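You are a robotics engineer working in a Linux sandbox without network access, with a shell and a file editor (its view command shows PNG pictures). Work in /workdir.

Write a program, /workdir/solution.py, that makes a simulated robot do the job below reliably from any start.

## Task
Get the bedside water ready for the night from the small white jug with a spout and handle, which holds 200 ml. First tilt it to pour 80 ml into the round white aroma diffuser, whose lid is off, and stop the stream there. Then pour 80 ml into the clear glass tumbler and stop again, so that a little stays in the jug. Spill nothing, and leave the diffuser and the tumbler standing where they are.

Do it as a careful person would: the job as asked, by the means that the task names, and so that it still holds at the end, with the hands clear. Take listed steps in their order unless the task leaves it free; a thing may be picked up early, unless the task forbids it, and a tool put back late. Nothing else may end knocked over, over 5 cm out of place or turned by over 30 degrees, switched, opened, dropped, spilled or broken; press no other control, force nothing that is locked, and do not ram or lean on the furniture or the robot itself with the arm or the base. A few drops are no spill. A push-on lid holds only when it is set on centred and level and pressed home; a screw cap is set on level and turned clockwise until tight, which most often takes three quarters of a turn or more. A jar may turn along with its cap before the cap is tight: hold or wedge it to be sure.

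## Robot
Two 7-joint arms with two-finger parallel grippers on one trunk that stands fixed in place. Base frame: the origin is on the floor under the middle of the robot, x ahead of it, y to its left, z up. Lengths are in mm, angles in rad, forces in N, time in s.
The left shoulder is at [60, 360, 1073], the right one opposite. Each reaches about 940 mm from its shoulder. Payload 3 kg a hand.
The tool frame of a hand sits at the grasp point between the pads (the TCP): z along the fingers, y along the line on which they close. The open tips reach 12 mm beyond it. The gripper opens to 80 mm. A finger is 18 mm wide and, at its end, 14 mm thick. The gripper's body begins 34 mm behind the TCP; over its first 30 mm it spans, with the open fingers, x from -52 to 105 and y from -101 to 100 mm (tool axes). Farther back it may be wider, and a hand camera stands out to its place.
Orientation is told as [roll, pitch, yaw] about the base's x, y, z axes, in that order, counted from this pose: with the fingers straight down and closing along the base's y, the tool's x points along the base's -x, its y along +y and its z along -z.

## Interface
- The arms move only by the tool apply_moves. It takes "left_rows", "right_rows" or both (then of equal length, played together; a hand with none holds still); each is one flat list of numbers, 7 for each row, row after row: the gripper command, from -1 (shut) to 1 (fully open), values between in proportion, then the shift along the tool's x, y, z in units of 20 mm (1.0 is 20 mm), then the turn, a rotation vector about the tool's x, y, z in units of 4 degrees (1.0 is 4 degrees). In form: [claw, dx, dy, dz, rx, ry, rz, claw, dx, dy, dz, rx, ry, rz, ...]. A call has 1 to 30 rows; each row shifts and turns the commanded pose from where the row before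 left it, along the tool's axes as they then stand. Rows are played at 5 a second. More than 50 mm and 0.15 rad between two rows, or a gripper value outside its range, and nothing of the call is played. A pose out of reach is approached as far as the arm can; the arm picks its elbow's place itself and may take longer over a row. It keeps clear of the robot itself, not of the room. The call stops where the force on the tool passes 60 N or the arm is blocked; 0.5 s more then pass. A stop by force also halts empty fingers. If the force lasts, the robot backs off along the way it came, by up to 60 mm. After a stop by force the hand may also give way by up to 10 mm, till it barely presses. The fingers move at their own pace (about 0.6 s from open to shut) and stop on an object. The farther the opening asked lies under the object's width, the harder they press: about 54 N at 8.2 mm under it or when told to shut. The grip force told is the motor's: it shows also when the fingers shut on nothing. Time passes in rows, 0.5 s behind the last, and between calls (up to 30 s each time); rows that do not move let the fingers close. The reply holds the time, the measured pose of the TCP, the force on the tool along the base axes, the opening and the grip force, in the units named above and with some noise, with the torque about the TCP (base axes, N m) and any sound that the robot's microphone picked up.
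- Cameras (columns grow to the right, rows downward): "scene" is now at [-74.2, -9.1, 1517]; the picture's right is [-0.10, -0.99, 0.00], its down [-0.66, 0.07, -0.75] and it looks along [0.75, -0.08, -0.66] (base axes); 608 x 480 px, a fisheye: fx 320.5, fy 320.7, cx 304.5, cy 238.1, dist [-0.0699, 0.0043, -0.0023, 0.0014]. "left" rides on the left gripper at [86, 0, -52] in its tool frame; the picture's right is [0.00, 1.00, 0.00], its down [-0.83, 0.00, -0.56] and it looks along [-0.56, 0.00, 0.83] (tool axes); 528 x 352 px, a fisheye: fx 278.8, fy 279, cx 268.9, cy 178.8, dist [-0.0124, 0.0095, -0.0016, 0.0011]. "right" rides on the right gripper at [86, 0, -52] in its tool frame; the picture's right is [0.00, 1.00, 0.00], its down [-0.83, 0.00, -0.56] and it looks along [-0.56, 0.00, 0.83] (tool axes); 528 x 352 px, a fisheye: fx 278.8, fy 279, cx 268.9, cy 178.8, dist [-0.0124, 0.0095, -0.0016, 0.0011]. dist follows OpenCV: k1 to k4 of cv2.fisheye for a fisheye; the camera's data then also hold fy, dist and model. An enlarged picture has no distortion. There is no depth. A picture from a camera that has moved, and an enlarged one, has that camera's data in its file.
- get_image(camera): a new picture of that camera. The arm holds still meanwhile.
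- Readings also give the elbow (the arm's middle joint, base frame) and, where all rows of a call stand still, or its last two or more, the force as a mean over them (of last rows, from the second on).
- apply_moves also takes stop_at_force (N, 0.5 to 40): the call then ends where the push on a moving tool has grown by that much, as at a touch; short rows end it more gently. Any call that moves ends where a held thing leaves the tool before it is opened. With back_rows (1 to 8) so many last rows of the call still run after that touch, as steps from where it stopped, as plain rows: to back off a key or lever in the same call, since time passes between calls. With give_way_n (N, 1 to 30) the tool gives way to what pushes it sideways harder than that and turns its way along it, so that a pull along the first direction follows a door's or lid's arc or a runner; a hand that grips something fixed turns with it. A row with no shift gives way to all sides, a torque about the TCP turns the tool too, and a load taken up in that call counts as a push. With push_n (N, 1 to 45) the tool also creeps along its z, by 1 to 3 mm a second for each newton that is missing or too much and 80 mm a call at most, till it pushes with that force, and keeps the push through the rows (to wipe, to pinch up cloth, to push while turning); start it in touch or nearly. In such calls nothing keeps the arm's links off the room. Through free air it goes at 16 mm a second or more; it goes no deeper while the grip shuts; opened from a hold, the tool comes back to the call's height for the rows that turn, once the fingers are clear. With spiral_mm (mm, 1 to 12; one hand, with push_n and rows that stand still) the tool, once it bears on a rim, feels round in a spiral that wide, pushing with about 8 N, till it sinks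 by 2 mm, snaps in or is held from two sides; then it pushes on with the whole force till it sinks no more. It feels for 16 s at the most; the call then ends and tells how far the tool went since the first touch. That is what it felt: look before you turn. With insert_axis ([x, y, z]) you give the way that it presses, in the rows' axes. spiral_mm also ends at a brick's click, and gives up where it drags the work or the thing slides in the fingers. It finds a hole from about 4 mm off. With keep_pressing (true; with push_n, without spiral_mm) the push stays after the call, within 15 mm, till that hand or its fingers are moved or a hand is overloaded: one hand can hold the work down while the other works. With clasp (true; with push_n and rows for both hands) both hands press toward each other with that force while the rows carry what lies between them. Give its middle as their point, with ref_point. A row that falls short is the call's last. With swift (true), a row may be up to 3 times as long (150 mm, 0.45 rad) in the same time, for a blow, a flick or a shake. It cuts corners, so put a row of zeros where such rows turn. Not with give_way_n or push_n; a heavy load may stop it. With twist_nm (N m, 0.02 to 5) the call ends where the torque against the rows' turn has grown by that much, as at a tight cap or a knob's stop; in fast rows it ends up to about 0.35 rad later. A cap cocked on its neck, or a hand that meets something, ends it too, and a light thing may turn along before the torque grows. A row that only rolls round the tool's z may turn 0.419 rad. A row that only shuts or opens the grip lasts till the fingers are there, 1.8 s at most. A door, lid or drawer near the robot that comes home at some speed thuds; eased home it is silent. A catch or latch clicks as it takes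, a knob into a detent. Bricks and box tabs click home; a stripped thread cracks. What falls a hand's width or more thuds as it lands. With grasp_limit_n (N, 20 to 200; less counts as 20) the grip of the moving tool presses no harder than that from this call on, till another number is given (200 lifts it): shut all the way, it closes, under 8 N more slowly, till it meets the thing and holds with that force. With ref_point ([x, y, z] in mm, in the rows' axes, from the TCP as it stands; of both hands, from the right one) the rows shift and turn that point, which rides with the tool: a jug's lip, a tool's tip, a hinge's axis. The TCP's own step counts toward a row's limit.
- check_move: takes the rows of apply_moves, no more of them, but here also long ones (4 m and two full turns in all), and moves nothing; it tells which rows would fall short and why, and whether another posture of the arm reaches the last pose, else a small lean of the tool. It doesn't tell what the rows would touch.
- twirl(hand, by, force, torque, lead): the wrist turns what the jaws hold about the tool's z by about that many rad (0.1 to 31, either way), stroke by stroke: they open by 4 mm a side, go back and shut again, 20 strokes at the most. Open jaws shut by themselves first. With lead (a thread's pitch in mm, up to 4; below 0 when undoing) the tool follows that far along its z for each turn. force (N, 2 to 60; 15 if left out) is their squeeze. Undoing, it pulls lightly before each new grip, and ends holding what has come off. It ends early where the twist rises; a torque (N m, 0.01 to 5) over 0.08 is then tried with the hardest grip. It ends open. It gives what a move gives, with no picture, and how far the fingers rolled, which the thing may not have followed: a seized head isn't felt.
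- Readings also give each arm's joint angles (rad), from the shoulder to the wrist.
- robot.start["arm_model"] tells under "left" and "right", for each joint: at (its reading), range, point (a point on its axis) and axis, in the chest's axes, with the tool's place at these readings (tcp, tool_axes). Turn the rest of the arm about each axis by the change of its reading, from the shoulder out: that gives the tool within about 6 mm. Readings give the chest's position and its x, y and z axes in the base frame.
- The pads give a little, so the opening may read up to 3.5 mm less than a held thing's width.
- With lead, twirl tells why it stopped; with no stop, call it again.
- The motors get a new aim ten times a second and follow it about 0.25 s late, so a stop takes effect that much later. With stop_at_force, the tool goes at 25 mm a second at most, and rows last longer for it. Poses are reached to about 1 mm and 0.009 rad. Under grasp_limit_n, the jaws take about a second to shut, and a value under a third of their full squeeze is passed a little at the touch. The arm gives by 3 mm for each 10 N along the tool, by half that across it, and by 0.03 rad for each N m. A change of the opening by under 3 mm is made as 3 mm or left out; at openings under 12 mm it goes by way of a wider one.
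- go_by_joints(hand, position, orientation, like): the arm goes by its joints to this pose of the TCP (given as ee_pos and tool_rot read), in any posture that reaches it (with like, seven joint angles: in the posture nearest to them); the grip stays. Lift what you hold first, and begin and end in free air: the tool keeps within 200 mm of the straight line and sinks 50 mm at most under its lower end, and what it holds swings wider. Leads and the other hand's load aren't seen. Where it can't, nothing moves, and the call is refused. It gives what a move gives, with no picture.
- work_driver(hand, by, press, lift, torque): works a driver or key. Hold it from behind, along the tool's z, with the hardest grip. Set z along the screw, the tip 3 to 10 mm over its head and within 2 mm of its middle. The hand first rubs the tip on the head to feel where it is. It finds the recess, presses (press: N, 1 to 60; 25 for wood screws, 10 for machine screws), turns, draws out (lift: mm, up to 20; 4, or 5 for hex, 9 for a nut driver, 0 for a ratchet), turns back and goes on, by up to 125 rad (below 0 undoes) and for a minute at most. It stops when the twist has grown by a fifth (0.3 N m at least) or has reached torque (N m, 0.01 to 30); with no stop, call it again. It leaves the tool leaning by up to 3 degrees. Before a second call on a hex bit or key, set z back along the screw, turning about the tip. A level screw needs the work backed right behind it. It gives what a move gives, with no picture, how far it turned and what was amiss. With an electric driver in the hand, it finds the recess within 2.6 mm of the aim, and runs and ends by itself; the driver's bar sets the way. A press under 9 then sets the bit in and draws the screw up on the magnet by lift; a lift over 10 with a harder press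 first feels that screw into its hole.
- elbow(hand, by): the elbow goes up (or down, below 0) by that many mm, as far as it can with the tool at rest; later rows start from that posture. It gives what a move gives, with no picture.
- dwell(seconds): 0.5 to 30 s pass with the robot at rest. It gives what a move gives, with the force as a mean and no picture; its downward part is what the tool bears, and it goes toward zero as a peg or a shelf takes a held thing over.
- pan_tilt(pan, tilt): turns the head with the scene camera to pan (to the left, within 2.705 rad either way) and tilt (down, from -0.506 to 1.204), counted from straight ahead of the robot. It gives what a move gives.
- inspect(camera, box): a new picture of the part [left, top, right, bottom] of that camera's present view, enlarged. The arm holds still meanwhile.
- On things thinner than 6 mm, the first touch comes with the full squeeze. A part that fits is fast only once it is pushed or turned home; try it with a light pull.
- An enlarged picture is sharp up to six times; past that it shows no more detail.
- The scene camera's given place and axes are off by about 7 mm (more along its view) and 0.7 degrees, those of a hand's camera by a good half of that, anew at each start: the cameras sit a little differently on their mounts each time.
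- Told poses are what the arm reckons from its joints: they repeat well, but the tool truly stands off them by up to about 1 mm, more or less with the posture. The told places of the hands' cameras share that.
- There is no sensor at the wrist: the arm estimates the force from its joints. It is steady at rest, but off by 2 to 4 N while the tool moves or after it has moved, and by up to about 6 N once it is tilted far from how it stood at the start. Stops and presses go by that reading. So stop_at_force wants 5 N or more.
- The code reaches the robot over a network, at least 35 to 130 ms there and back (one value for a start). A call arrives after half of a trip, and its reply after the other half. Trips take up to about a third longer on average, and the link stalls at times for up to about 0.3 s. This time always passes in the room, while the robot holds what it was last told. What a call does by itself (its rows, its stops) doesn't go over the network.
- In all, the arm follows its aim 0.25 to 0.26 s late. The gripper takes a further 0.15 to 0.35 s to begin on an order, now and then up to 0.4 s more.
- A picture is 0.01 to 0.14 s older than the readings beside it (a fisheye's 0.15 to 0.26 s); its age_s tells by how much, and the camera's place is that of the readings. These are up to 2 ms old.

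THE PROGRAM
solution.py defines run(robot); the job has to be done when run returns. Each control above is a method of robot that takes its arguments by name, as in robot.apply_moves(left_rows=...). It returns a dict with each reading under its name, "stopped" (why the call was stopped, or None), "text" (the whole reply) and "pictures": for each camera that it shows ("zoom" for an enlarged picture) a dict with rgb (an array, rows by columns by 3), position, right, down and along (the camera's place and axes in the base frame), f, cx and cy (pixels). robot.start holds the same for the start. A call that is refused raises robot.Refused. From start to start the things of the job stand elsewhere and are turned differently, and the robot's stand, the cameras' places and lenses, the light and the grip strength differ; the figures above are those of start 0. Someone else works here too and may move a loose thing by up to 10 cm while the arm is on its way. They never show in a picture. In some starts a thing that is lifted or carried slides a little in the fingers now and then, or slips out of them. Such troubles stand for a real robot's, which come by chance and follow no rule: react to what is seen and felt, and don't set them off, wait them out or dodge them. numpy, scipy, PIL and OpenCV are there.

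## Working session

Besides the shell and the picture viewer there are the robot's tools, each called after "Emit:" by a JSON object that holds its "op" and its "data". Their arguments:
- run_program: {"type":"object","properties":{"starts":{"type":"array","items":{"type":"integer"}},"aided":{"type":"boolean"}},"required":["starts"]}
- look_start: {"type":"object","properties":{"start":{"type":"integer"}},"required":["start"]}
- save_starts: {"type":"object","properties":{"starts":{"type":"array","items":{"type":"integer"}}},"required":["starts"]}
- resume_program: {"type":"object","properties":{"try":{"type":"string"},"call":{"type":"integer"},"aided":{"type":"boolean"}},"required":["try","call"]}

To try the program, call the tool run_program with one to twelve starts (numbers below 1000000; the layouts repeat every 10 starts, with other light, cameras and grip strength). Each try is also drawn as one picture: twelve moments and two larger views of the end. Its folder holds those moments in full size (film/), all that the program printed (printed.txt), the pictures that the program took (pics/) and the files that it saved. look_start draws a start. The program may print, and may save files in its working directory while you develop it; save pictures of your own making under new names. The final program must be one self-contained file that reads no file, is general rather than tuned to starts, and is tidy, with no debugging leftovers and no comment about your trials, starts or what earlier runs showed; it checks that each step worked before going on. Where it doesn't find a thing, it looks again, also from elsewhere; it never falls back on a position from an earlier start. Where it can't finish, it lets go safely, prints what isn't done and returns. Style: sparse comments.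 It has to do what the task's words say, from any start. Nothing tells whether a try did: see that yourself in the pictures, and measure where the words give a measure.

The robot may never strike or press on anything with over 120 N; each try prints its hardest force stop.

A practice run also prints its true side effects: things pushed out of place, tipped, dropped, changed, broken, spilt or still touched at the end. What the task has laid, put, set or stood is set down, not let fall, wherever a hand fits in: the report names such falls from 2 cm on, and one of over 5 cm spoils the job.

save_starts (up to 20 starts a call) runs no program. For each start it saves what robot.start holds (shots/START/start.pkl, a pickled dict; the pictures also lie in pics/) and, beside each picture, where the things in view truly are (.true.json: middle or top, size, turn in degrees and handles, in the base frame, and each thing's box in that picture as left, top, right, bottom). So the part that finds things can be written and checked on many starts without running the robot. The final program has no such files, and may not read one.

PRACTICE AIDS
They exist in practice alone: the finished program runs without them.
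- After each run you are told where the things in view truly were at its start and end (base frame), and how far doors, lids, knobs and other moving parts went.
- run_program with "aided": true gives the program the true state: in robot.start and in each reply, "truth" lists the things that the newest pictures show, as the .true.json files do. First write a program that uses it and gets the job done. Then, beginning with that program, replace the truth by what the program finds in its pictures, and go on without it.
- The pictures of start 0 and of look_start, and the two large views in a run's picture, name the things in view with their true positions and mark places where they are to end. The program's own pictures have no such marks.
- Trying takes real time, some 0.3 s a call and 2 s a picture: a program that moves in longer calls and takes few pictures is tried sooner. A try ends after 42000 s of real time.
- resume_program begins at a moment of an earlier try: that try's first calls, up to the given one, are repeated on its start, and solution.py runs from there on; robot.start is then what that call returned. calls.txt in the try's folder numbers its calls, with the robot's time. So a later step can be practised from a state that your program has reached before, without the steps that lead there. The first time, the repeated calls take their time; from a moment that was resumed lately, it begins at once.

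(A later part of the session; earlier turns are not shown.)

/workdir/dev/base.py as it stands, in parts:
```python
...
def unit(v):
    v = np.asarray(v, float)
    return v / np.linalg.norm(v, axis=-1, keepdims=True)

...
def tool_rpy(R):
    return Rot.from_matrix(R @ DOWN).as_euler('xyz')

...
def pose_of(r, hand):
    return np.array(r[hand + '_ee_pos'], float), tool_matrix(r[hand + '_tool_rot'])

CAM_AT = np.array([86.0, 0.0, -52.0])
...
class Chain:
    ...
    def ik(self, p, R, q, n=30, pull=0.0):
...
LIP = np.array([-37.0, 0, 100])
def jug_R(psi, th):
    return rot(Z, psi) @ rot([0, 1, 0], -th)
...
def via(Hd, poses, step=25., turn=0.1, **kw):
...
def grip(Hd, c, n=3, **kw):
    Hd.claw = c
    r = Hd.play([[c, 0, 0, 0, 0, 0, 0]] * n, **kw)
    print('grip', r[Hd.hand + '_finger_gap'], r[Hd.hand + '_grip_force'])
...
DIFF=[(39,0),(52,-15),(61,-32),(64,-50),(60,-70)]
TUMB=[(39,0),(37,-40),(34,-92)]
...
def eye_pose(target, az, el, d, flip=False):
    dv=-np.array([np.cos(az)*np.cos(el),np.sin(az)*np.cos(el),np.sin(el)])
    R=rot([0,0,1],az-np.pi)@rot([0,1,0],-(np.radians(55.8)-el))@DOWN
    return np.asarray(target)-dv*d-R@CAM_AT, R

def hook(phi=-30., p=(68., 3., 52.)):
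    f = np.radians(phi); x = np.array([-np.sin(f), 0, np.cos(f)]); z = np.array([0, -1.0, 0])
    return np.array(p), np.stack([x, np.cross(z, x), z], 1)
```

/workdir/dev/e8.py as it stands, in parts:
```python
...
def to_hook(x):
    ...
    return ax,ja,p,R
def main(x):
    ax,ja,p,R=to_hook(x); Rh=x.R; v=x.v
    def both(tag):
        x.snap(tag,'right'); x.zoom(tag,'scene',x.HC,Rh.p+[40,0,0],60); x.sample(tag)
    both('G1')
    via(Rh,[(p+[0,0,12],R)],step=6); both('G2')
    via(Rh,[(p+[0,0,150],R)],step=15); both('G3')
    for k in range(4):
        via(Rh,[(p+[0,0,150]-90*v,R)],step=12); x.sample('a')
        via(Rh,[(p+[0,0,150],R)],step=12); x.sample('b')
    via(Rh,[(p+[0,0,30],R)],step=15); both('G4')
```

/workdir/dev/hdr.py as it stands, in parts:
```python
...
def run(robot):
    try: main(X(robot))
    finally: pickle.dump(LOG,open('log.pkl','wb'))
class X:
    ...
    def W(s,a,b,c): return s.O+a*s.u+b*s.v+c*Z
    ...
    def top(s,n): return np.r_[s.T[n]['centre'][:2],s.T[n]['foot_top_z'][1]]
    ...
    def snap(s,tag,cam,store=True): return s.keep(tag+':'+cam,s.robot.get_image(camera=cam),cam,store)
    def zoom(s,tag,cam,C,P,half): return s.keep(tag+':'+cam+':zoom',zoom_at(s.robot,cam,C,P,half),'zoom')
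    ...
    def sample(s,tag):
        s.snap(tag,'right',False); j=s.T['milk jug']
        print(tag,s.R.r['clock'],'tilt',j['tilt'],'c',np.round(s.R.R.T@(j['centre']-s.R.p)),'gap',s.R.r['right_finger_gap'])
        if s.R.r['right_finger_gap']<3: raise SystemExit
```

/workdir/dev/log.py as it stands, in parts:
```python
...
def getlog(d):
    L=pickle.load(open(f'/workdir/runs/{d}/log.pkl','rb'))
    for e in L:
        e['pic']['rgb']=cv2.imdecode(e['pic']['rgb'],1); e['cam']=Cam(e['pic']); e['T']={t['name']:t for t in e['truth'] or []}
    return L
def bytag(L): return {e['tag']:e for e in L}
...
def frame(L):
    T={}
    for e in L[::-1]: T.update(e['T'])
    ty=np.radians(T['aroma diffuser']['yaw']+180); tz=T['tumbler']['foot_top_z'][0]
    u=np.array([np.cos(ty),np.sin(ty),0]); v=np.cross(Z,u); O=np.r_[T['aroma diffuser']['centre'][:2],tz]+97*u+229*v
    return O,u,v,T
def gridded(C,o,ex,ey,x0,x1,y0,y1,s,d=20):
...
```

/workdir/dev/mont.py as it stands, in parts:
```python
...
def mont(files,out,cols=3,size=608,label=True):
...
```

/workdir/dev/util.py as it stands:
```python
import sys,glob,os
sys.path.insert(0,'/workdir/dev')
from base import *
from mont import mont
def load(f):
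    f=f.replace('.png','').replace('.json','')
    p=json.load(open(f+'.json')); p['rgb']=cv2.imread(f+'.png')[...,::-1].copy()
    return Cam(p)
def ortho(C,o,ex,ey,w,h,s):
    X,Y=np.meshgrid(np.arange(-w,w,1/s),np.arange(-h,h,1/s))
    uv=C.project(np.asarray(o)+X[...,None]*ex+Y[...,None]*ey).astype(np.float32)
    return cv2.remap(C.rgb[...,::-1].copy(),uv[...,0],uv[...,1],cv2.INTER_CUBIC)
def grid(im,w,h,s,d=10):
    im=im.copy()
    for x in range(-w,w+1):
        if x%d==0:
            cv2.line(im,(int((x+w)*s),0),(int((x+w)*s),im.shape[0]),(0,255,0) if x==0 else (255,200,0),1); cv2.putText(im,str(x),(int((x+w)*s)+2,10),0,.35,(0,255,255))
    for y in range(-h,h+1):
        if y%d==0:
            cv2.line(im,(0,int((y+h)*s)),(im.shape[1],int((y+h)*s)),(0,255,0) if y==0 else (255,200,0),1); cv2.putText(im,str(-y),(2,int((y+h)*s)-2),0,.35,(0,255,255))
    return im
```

```bash
cd /workdir/dev && cat > geo.py <<'EOF'
PROFILE = np.array([(27.5, 0), (33, 12), (36.5, 25), (37.5, 40), (34.5, 60), (30, 78), (30.3, 86), (31.5, 100)], float)
def _jug_points():
    z = np.linspace(0, 100, 26); r = np.interp(z, PROFILE[:, 1], PROFILE[:, 0]) + np.clip(z - 82, 0, None) / 3
    return np.vstack([np.stack([-r, 0 * z, z], 1), [(x, 0, 0) for x in np.linspace(-27, 27, 8)]])
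JUG_PTS = _jug_points()
HAND_PTS = np.array([(x, y, z) for x in (-32, 0, 32) for y in np.linspace(-100, 100, 11) for z in (-34, -55, -80)] + [(-55, y, z) for y in (-20, 20) for z in (-34, -70)], float)
def lip_rise(th, prof, back, G, clear=11.):
    P = (np.vstack([JUG_PTS, G[0] + HAND_PTS @ G[1].T]) - LIP) @ jug_R(0, th).T
    r = np.hypot(P[:, 0] + back, P[:, 1]); prof = np.array([(0, 0)] + list(prof), float)
    t = np.linspace(0, len(prof) - 1, 50); V = np.stack([np.interp(t, np.arange(len(prof)), prof[:, k]) for k in (0, 1)], 1)
    d = r[:, None] - V[:, 0]
    need = np.where(np.abs(d) < clear, V[:, 1] - P[:, 2:] + np.sqrt(np.clip(clear ** 2 - d ** 2, 0, None)), 0)
    return need.max()
def pour_at(m, psi, th, prof, back, G, extra=0.):
    Rj = jug_R(psi, th); lip = m + back * np.array([np.cos(psi), np.sin(psi), 0]) + [0, 0, lip_rise(th, prof, back, G) + extra]
    return lip + Rj @ (G[0] - LIP), Rj @ G[1]
def ease(n):
    s = np.arange(1, n + 1) / n
    return s * s * (3 - 2 * s)
EOF
python3 -c "
from log import *
exec(open('geo.py').read())
G=hook()
for th in range(0,100,5): print(th,[round(lip_rise(np.radians(th),p,b,G)) for p in (DIFF,TUMB) for b in (5,14,60,100)])
for s in range(20,30):
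    L=getlog(f'011_start{s}'); O,u,v,T=frame(L)
    f=lambda n:np.round([(T[n]['centre']-O)@u,(T[n]['centre']-O)@v])
    ty=np.arctan2(u[1],u[0])
    st=pickle.load(open(f'/workdir/shots/{s%10}/start.pkl','rb')); ch=Chain(st,'left')
    p,R=eye_pose(O-190*u-243*v+31*Z,ty+np.radians(105),np.radians(32),520)
    q,e=ch.ik(p,R,st['left_joint angles'],60)
    print(s,O,round(np.degrees(ty)),T['aroma diffuser']['centre'],f('tumbler'),T['tumbler']['centre'],'L',p,p+R@CAM_AT,q,round(e))
print(ch.range)
"
```

```text
0 [111, 111, 75, 0, 111, 111, 0, 0]
5 [110, 110, 58, 0, 110, 110, 0, 0]
10 [108, 107, 37, 0, 108, 108, 0, 0]
15 [105, 99, 7, 0, 105, 98, 0, 0]
20 [97, 88, 0, 0, 96, 87, 0, 0]
25 [87, 77, 0, 0, 86, 75, 0, 0]
30 [76, 66, 0, 0, 75, 64, 0, 0]
35 [67, 57, 0, 0, 66, 54, 0, 0]
40 [58, 48, 0, 0, 57, 44, 0, 0]
45 [50, 40, 0, 0, 49, 37, 0, 0]
50 [42, 32, 0, 0, 41, 31, 0, 0]
55 [36, 27, 0, 0, 35, 26, 0, 0]
60 [30, 23, 0, 0, 30, 22, 0, 0]
65 [26, 19, 0, 0, 25, 18, 0, 0]
70 [21, 15, 0, 0, 21, 15, 0, 0]
75 [17, 12, 0, 0, 17, 12, 0, 0]
80 [14, 11, 0, 0, 13, 11, 0, 0]
85 [11, 11, 0, 0, 11, 11, 0, 0]
90 [11, 11, 0, 0, 11, 11, 0, 0]
95 [11, 11, 0, 0, 11, 11, 0, 0]
20 [561.11  24.77 500.  ] 40 [634.0, -213.0, 576.0] [-193.   36.] [390.0, -72.0, 546.0] L [292.17 -87.73 793.69] [210.52 -30.57 806.56] [ 1.75  0.55 -0.72  2.48 -0.8  -0.19  1.38] 0
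21 [521.65 191.85 500.  ] 46 [619.0, -37.0, 576.0] [-233.   60.] [317.0, 66.0, 546.0] L [265.95  51.85 793.69] [178.77 100.17 806.56] [ 1.89  0.45 -0.76  2.93 -0.08 -0.45  0.8 ] 0
22 [536.97 172.47 504.  ] 41 [614.0, -64.0, 580.0] [-219.   40.] [346.0, 59.0, 550.0] L [270.03  55.28 797.69] [187.4  111.02 810.56] [ 1.1   0.35  0.1   2.91  0.54 -0.53  0.07] 0
23 [576.97 150.47 499.  ] 41 [654.0, -86.0, 575.0] [-185.   54.] [402.0, 70.0, 545.0] L [310.03  33.28 792.69] [227.4   89.02 805.56] [ 1.49  0.42 -0.47  2.83  0.02 -0.43  0.48] 0
24 [540.65 166.85 501.  ] 46 [638.0, -62.0, 577.0] [-230.   47.] [347.0, 34.0, 547.0] L [284.95  26.85 794.69] [197.77  75.17 807.56] [-0.65  1.24  1.29  2.72 -2.14  1.18  1.72] 0
25 [569.11  79.77 492.  ] 40 [642.0, -158.0, 568.0] [-163.   36.] [421.0, 2.0, 538.0] L [300.17 -32.73 785.69] [218.52  24.43 798.56] [ 1.8   0.57 -0.79  2.64 -0.57 -0.35  1.13] 0
26 [572.7  166.11 503.  ] 44 [662.0, -66.0, 579.0] [-186.   29.] [419.0, 58.0, 549.0] L [312.26  35.12 796.69] [226.83  86.45 809.56] [ 1.59  0.42 -0.58  2.83 -0.02 -0.4   0.58] 0
27 [569.66  70.52 492.  ] 45 [663.0, -160.0, 568.0] [-149.   38.] [438.0, -8.0, 538.0] L [311.55 -65.   785.69] [225.23 -15.17 798.56] [ 1.75  0.59 -0.77  2.5  -0.79 -0.22  1.42] 0
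28 [532.26 228.42 492.  ] 52 [653.0, 11.0, 568.0] [-185.   44.] [384.0, 110.0, 538.0] L [292.59  62.46 785.69] [200.85 101.4  798.56] [-0.78  1.29  1.25  2.79 -2.21  1.25  1.75] 0
29 [527.93 168.5  501.  ] 50 [641.0, -53.0, 577.0] [-222.   38.] [356.0, 23.0, 547.0] L [282.61  11.   794.69] [192.28  53.13 807.56] [ 2.06  0.6  -1.04  2.75 -0.71 -0.35  1.47] 0
[[-2.86  2.86]
 [-1.73  1.73]
 [-2.86  2.86]
 [ 0.1   3.04]
 [-2.86  2.86]
 [-0.58  3.12]
 [-3.65  2.08]]
```

```bash
cd /workdir/dev && python3 -c "
from log import *
ims=[]
for s in (20,25,28):
    L=getlog(f'011_start{s}'); O,u,v,T=frame(L); B=bytag(L)
    for t in ('diff:scene:zoom','B:right:zoom'):
        ims.append(gridded(B[t]['cam'],O+22*Z,-v,u,150,320,-240,-120,4,10))
mont(ims,'/workdir/pics/m1.png',2,680)
"
```

```text
(no output)
```

View /workdir/pics/m1.png

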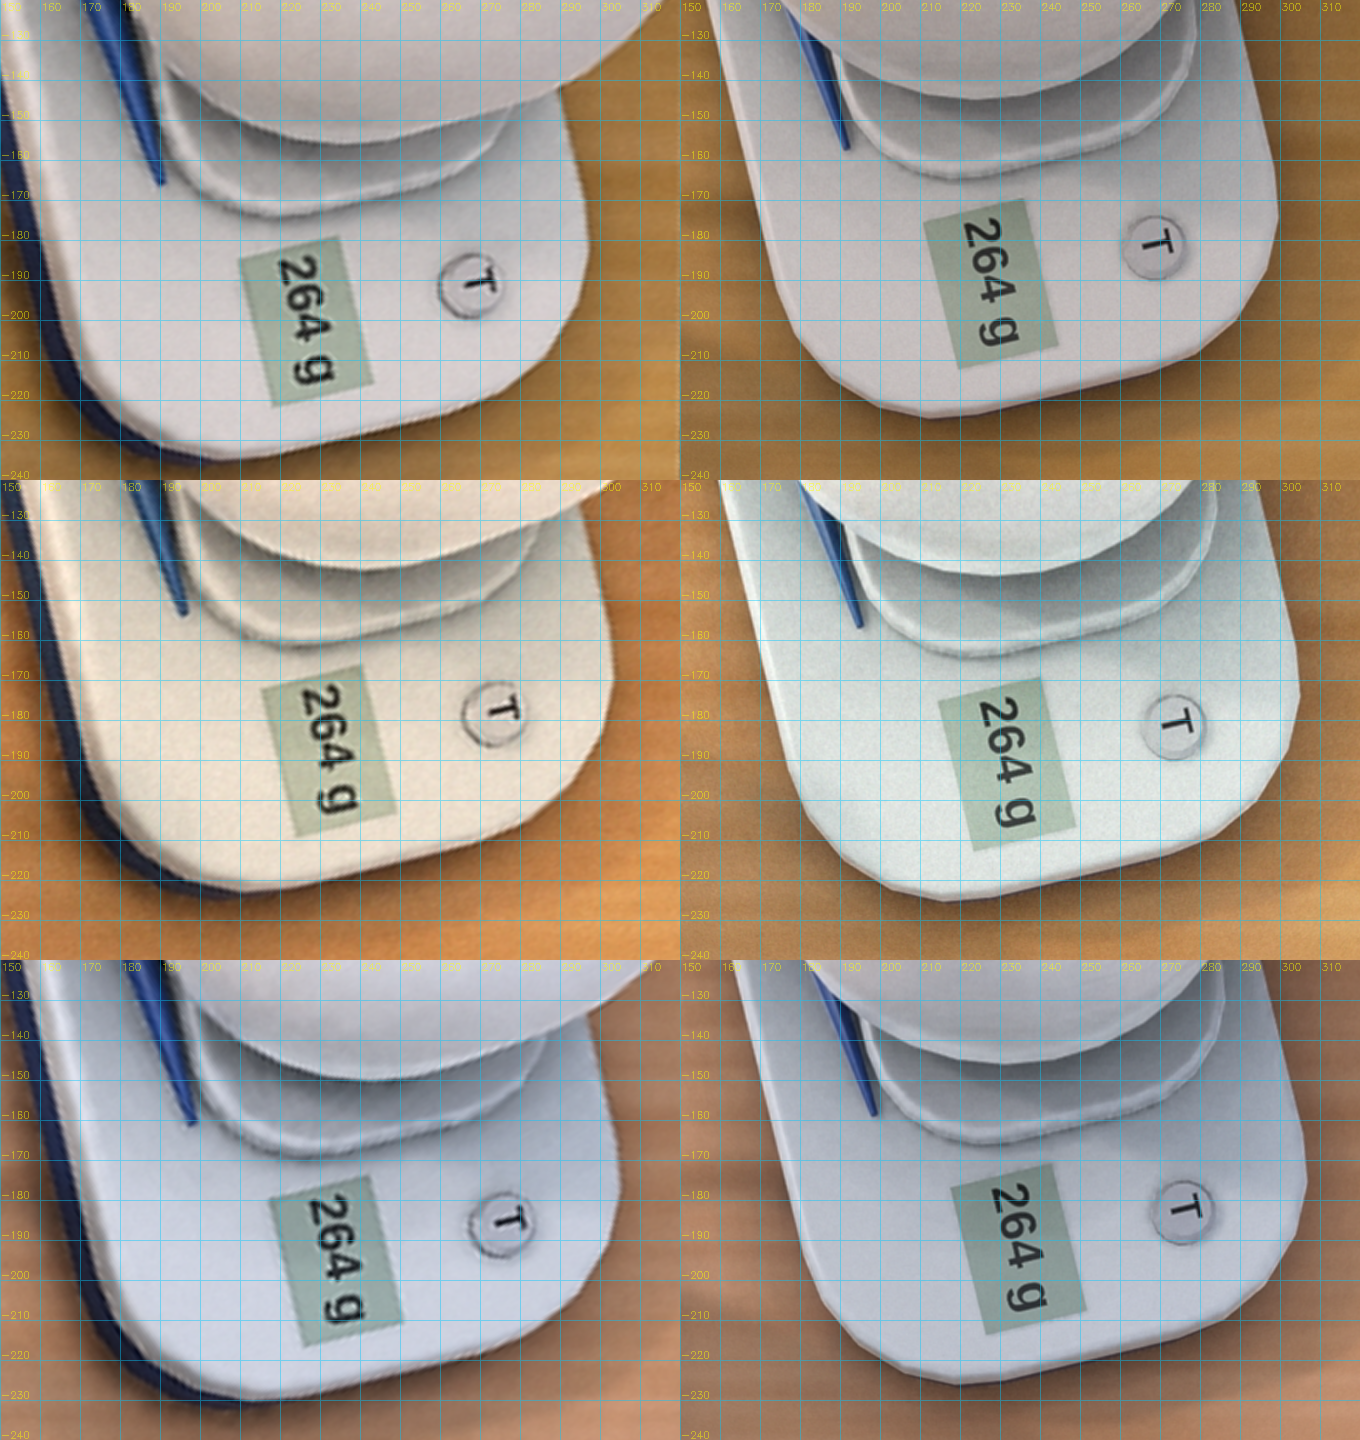

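```bash
cd /workdir/dev && cat > k6.py <<'EOF'
from log import *
exec(open('geo.py').read())
def boxd(P,lo,hi): return np.linalg.norm(np.maximum(0,np.maximum(np.array(lo)-P,P-np.array(hi))),axis=-1)
def clear(P,p,R,G):
    Q=(P-p)@R
    d=np.minimum.reduce([boxd(Q,(-22,-95,-100),(22,95,-42))-8,boxd(Q,(-10,-40,-34),(10,40,-15)),boxd(Q,(-10,-19,-15),(10,19,12)),boxd(Q,(70,-15,-70),(105,15,-34)),boxd(Q,(-55,-20,-80),(-30,20,-34))])
    J=G[0]+Q@G[1].T
    dj=np.hypot(np.maximum(0,np.hypot(J[...,0],J[...,1])-np.interp(J[...,2],PROFILE[:,1],PROFILE[:,0])),np.maximum(0,np.abs(J[...,2]-50)-50))
    return d.min(),dj.min()
G=hook()
for s in range(20,30):
    L=getlog(f'011_start{s}'); O,u,v,T=frame(L); ty=np.arctan2(u[1],u[0]); E=L[0]['cam'].pos
    D=np.array([O+a*u+b*v+22*Z for a,b in((-174,-224),(-174,-233),(-196,-229),(-196,-238))])
    P=D[:,None]+unit(E-D)[:,None]*np.arange(0,400,4)[:,None]
    m=np.r_[T['aroma diffuser']['centre'][:2],O[2]+121]
    st=pickle.load(open(f'/workdir/shots/{s%10}/start.pkl','rb')); ch=Chain(st,'right')
    e=unit(E-D[0]); out=f'{s} az {np.degrees(np.arctan2(e@v,e@u)):.0f} el {np.degrees(np.arcsin(e[2])):.0f} '
    q=np.array([-0.609, 1.234, 0.641, 2.26, 1.314, 0.927, -0.602])
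    for b in (45,60,70,75,80,85,90):
        p,R=pour_at(m,ty+np.radians(b+90),np.radians(60),DIFF,14,G)
        q,err=ch.ik(p,R,q,50,pull=.1)
        out+=f'| {b}: %.0f %.0f e{err:.0f} q4 {q[3]:.1f} '%clear(P,p,R,G)
    print(out)
EOF
python3 k6.py
```

```text
20 az 119 el 54 | 45: 10 10 e0 q4 2.0 | 60: 38 8 e0 q4 1.8 | 70: 56 7 e0 q4 1.7 | 75: 64 6 e0 q4 1.6 | 80: 72 10 e0 q4 1.5 | 85: 78 18 e0 q4 1.3 | 90: 84 25 e0 q4 1.2 
21 az 127 el 56 | 45: -4 15 e0 q4 1.9 | 60: 26 8 e0 q4 1.8 | 70: 48 9 e0 q4 1.6 | 75: 54 8 e0 q4 1.5 | 80: 61 6 e0 q4 1.4 | 85: 70 11 e0 q4 1.3 | 90: 77 20 e0 q4 1.2 
22 az 130 el 56 | 45: -6 19 e0 q4 2.0 | 60: 23 9 e0 q4 1.9 | 70: 47 10 e0 q4 1.8 | 75: 52 9 e0 q4 1.7 | 80: 59 8 e0 q4 1.6 | 85: 68 10 e0 q4 1.5 | 90: 76 18 e0 q4 1.4 
23 az 129 el 55 | 45: -1 18 e0 q4 1.9 | 60: 29 11 e0 q4 1.8 | 70: 51 12 e0 q4 1.6 | 75: 58 12 e0 q4 1.5 | 80: 65 10 e0 q4 1.4 | 85: 73 13 e0 q4 1.3 | 90: 81 21 e0 q4 1.1 
24 az 125 el 55 | 45: -0 14 e0 q4 1.9 | 60: 30 9 e0 q4 1.7 | 70: 51 10 e0 q4 1.6 | 75: 57 8 e0 q4 1.5 | 80: 65 7 e0 q4 1.4 | 85: 73 13 e0 q4 1.2 | 90: 80 22 e0 q4 1.1 
25 az 124 el 55 | 45: 2 13 e0 q4 2.0 | 60: 32 9 e0 q4 1.8 | 70: 53 10 e0 q4 1.6 | 75: 60 8 e0 q4 1.5 | 80: 68 8 e0 q4 1.4 | 85: 75 15 e0 q4 1.3 | 90: 82 23 e0 q4 1.2 
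26 az 127 el 54 | 45: 3 17 e0 q4 1.9 | 60: 31 11 e0 q4 1.7 | 70: 54 12 e0 q4 1.5 | 75: 60 11 e0 q4 1.4 | 80: 67 10 e0 q4 1.3 | 85: 75 14 e0 q4 1.1 | 90: 82 22 e0 q4 1.0 
27 az 119 el 54 | 45: 12 9 e0 q4 1.9 | 60: 39 8 e0 q4 1.6 | 70: 58 8 e0 q4 1.5 | 75: 65 7 e0 q4 1.3 | 80: 73 11 e0 q4 1.2 | 85: 79 19 e0 q4 1.0 | 90: 86 26 e0 q4 0.8 
28 az 125 el 55 | 45: 1 14 e0 q4 1.7 | 60: 31 9 e0 q4 1.5 | 70: 52 10 e0 q4 1.3 | 75: 58 8 e0 q4 1.2 | 80: 66 8 e0 q4 1.0 | 85: 74 14 e0 q4 0.8 | 90: 81 22 e47 q4 0.7 
29 az 121 el 55 | 45: 4 10 e0 q4 1.9 | 60: 34 8 e0 q4 1.7 | 70: 53 7 e0 q4 1.5 | 75: 60 6 e0 q4 1.4 | 80: 68 8 e0 q4 1.2 | 85: 75 16 e0 q4 1.1 | 90: 82 24 e0 q4 0.9 
```

```bash
cd /workdir/dev && python3 - <<'EOF'
s=open('e8.py').read()
open('e8a.py','w').write(s[:s.index('def main(x):')])
EOF
cat > e9.py <<'EOF'
def main(x):
    ax,ja,p,R=to_hook(x); Rh=x.R; v=x.v; u=x.u; W=x.W; rad=np.radians; robot=x.robot
    G=list(hook()); dy=x.T['aroma diffuser']['centre'][1]
    calib=any(abs(dy-k)<1.1 for k in(-213,-86,11))
    def glide(fn,n): return via(Rh,[fn(s) for s in ease(n)],step=49,turn=.149)
    def at(lip,psi,th):
        Rj=jug_R(psi,th); return lip+Rj@(G[0]-LIP),Rj@G[1]
    def state(pose=None):
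        p,R=pose or (Rh.p,Rh.R); Rj=R@G[1].T; psi=np.arctan2(-Rj[0,1],Rj[1,1])%(2*np.pi)
        return p-Rj@(G[0]-LIP),psi,np.arctan2(Rj[2,0],Rj[2,2])
    def carry(pose,n,bow=np.zeros(3)):
        a,b=state(),state(pose)
        glide(lambda s:at(a[0]+(b[0]-a[0])*s+bow*4*s*(1-s),a[1]+(b[1]-a[1])*s,a[2]+(b[2]-a[2])*s),n)
    def regrip(tag):
        x.snap(tag,'right'); j=x.T['milk jug']; lip,psi,th=state()
        d=rad(j['tilt'])-th
        if abs(d)>rad(.7):
            Rj=jug_R(psi,th+d); o=np.array(j['centre'])-Rj@[20,0,50]; y=G[0][1]
            G[0]=Rj.T@(Rh.p-o); G[1]=Rj.T@Rh.R
        print(tag,Rh.r['clock'],'d',round(np.degrees(d),1),np.round(G[0]),Rh.r['right_finger_gap'])
    def note(tag):
        open('pour.txt','a').write(f"{tag} t {Rh.r['clock']} th {np.degrees(state()[2]):.2f} true {x.T['milk jug']['tilt']} gap {Rh.r['right_finger_gap']}\n")
    x.snap('G1','right')
    glide(lambda s:(p+[0,0,105*s],R),8); x.snap('G2','right')
    m=x.top('aroma diffuser'); psi=x.ty+rad(148)
    PP=lambda th:pour_at(m,psi,rad(th),DIFF,14,G)
    look=lambda tag:(x.zoom(tag,'scene',x.HC,m-40*u+20*v-[0,0,20],50),note(tag))
    def tilt(b,n):
        a=np.degrees(state()[2]); glide(lambda s:PP(a+(b-a)*s),n)
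    carry(PP(20),8); regrip('P20'); look('P20')
    tilt(54,9); look('P54a'); time.sleep(.3); look('P54b'); time.sleep(.3); look('P54c'); x.snap('P54','right')
    for th in (range(57,97,3) if calib else (57,59,61)):
        tilt(th,2); time.sleep(.3); look(f'P{th}a'); time.sleep(.5); look(f'P{th}b')
        if not calib or th%9==0: x.snap(f'P{th}','right')
    tilt(25,12 if calib else 7); look('Pend'); regrip('Pend')
    if not calib:
        m=x.top('tumbler'); psi=x.ty+rad(180)
        PP=lambda th:pour_at(m,psi,rad(th),TUMB,14,G)
        look=lambda tag:(x.zoom(tag,'scene',x.HC,m-20*u-[0,0,20],50),note(tag))
        carry(PP(40),11,-45*u+[0,0,10]); regrip('T40'); look('T40')
        tilt(72,11); look('T72a'); time.sleep(.5); look('T72b'); x.snap('T72','right')
        tilt(80,4); look('T80a'); time.sleep(.8); look('T80b'); x.snap('T80','right')
        tilt(25,10); look('Tend'); regrip('Tend')
    else: carry(at(W(-190,-160,200),psi,rad(20)),5)
    Rj=jug_R(ja,0); down=lambda h:(ax+[0,0,h]+Rj@G[0],Rj@G[1])
    carry(down(75),9); x.snap('S75','right')
    glide(lambda s:down(75-70*s),6); x.sample('S5'); x.snap('S5','right')
    glide(lambda s:down(5-6*s),3); print('F',Rh.r['right_force'])
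    C=x.snap('S0','right'); x.zoom('S0','right',C,x.top('tumbler')-[0,0,55],66)
    grip(Rh,-0.35,3); x.snap('S1','right')
    p,R=Rh.p,Rh.R
    via(Rh,[(p-R[:,2]*70,R)],step=14); x.snap('S2','right')
    via(Rh,[(p-R[:,2]*100+[0,0,200],R)],step=40)
    x.zoom('end','scene',x.HC,W(-190,-20,50),50)
    x.zoom('end2','scene',x.HC,W(-130,-230,70),50)
EOF
cat base.py geo.py hdr.py e8a.py e9.py > ../solution.py; python3 -c "
import ast;ast.parse(open('/workdir/solution.py').read())"
cat > fake.py <<'EOF'
"""Kinematic stand-in for the robot: replays logged pictures, to catch errors in the code."""
import sys,importlib.util
from log import *
class Fake:
    Refused=RuntimeError
    def __init__(s,d):
        s.L=getlog(d); s.T=frame(s.L)[3]
        s.start=pickle.load(open(f'/workdir/shots/{int(d.split("start")[1])%10}/start.pkl','rb')); s.r=dict(s.start); s.r['stopped']=None
    def apply_moves(s,**kw):
        for h in('left','right'):
            if h+'_rows' in kw:
                rows=np.array(kw[h+'_rows']).reshape(-1,7); assert 1<=len(rows)<=30
                p,R=pose_of(s.r,h)
                for r in rows:
                    assert np.linalg.norm(r[1:4])*20<50 and np.linalg.norm(r[4:])*np.radians(4)<.15
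                    p=p+R@r[1:4]*20; R=R@Rot.from_rotvec(r[4:]*np.radians(4)).as_matrix()
                s.r=dict(s.r,clock=round(s.r['clock']+len(rows)*.2+.6,1)); s.r[h+'_ee_pos']=list(p); s.r[h+'_tool_rot']=list(tool_rpy(R))
        return s.r
    def pan_tilt(s,**k): return s.r
    def get_image(s,camera): return dict(pictures={camera:s.L[0]['pic']},truth=list(s.T.values()))
    def inspect(s,camera,box): return dict(pictures={'zoom':s.L[1]['pic']},truth=list(s.T.values()))
if __name__=='__main__':
    os.makedirs('/tmp/f',exist_ok=True); os.chdir('/tmp/f'); sys.path.insert(0,'/workdir'); import solution
    solution.run(Fake(sys.argv[1]))
EOF
python3 fake.py 011_start21 && python3 fake.py 011_start20
```

```text
grip 80.1 0.0
grip 80.1 0.0
grip 80.1 0.0
P20 35.2 d -20.0 [-24.  98. 200.] 80.1
Pend 43.4 d -25.0 [-170.  192.  293.] 80.1
T40 46.2 d -40.0 [-153.   76.  199.] 80.1
Tend 54.2 d -25.0 [-74. -41. 208.] 80.1
S5 58.4 tilt 0 c [-121.  145.  -41.] gap 80.1
F [0.0, 0.0, 0.0]
grip 80.1 0.0
grip 80.0 0.0
grip 80.0 0.0
grip 80.0 0.0
P20 45.4 d -20.0 [-17.  82. 200.] 80.0
Pend 66.0 d -25.0 [-155.  161.  297.] 80.0
S5 74.2 tilt 0 c [-288. -104.  161.] gap 80.0
F [0.0, 0.0, 0.0]
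grip 80.0 0.0
```

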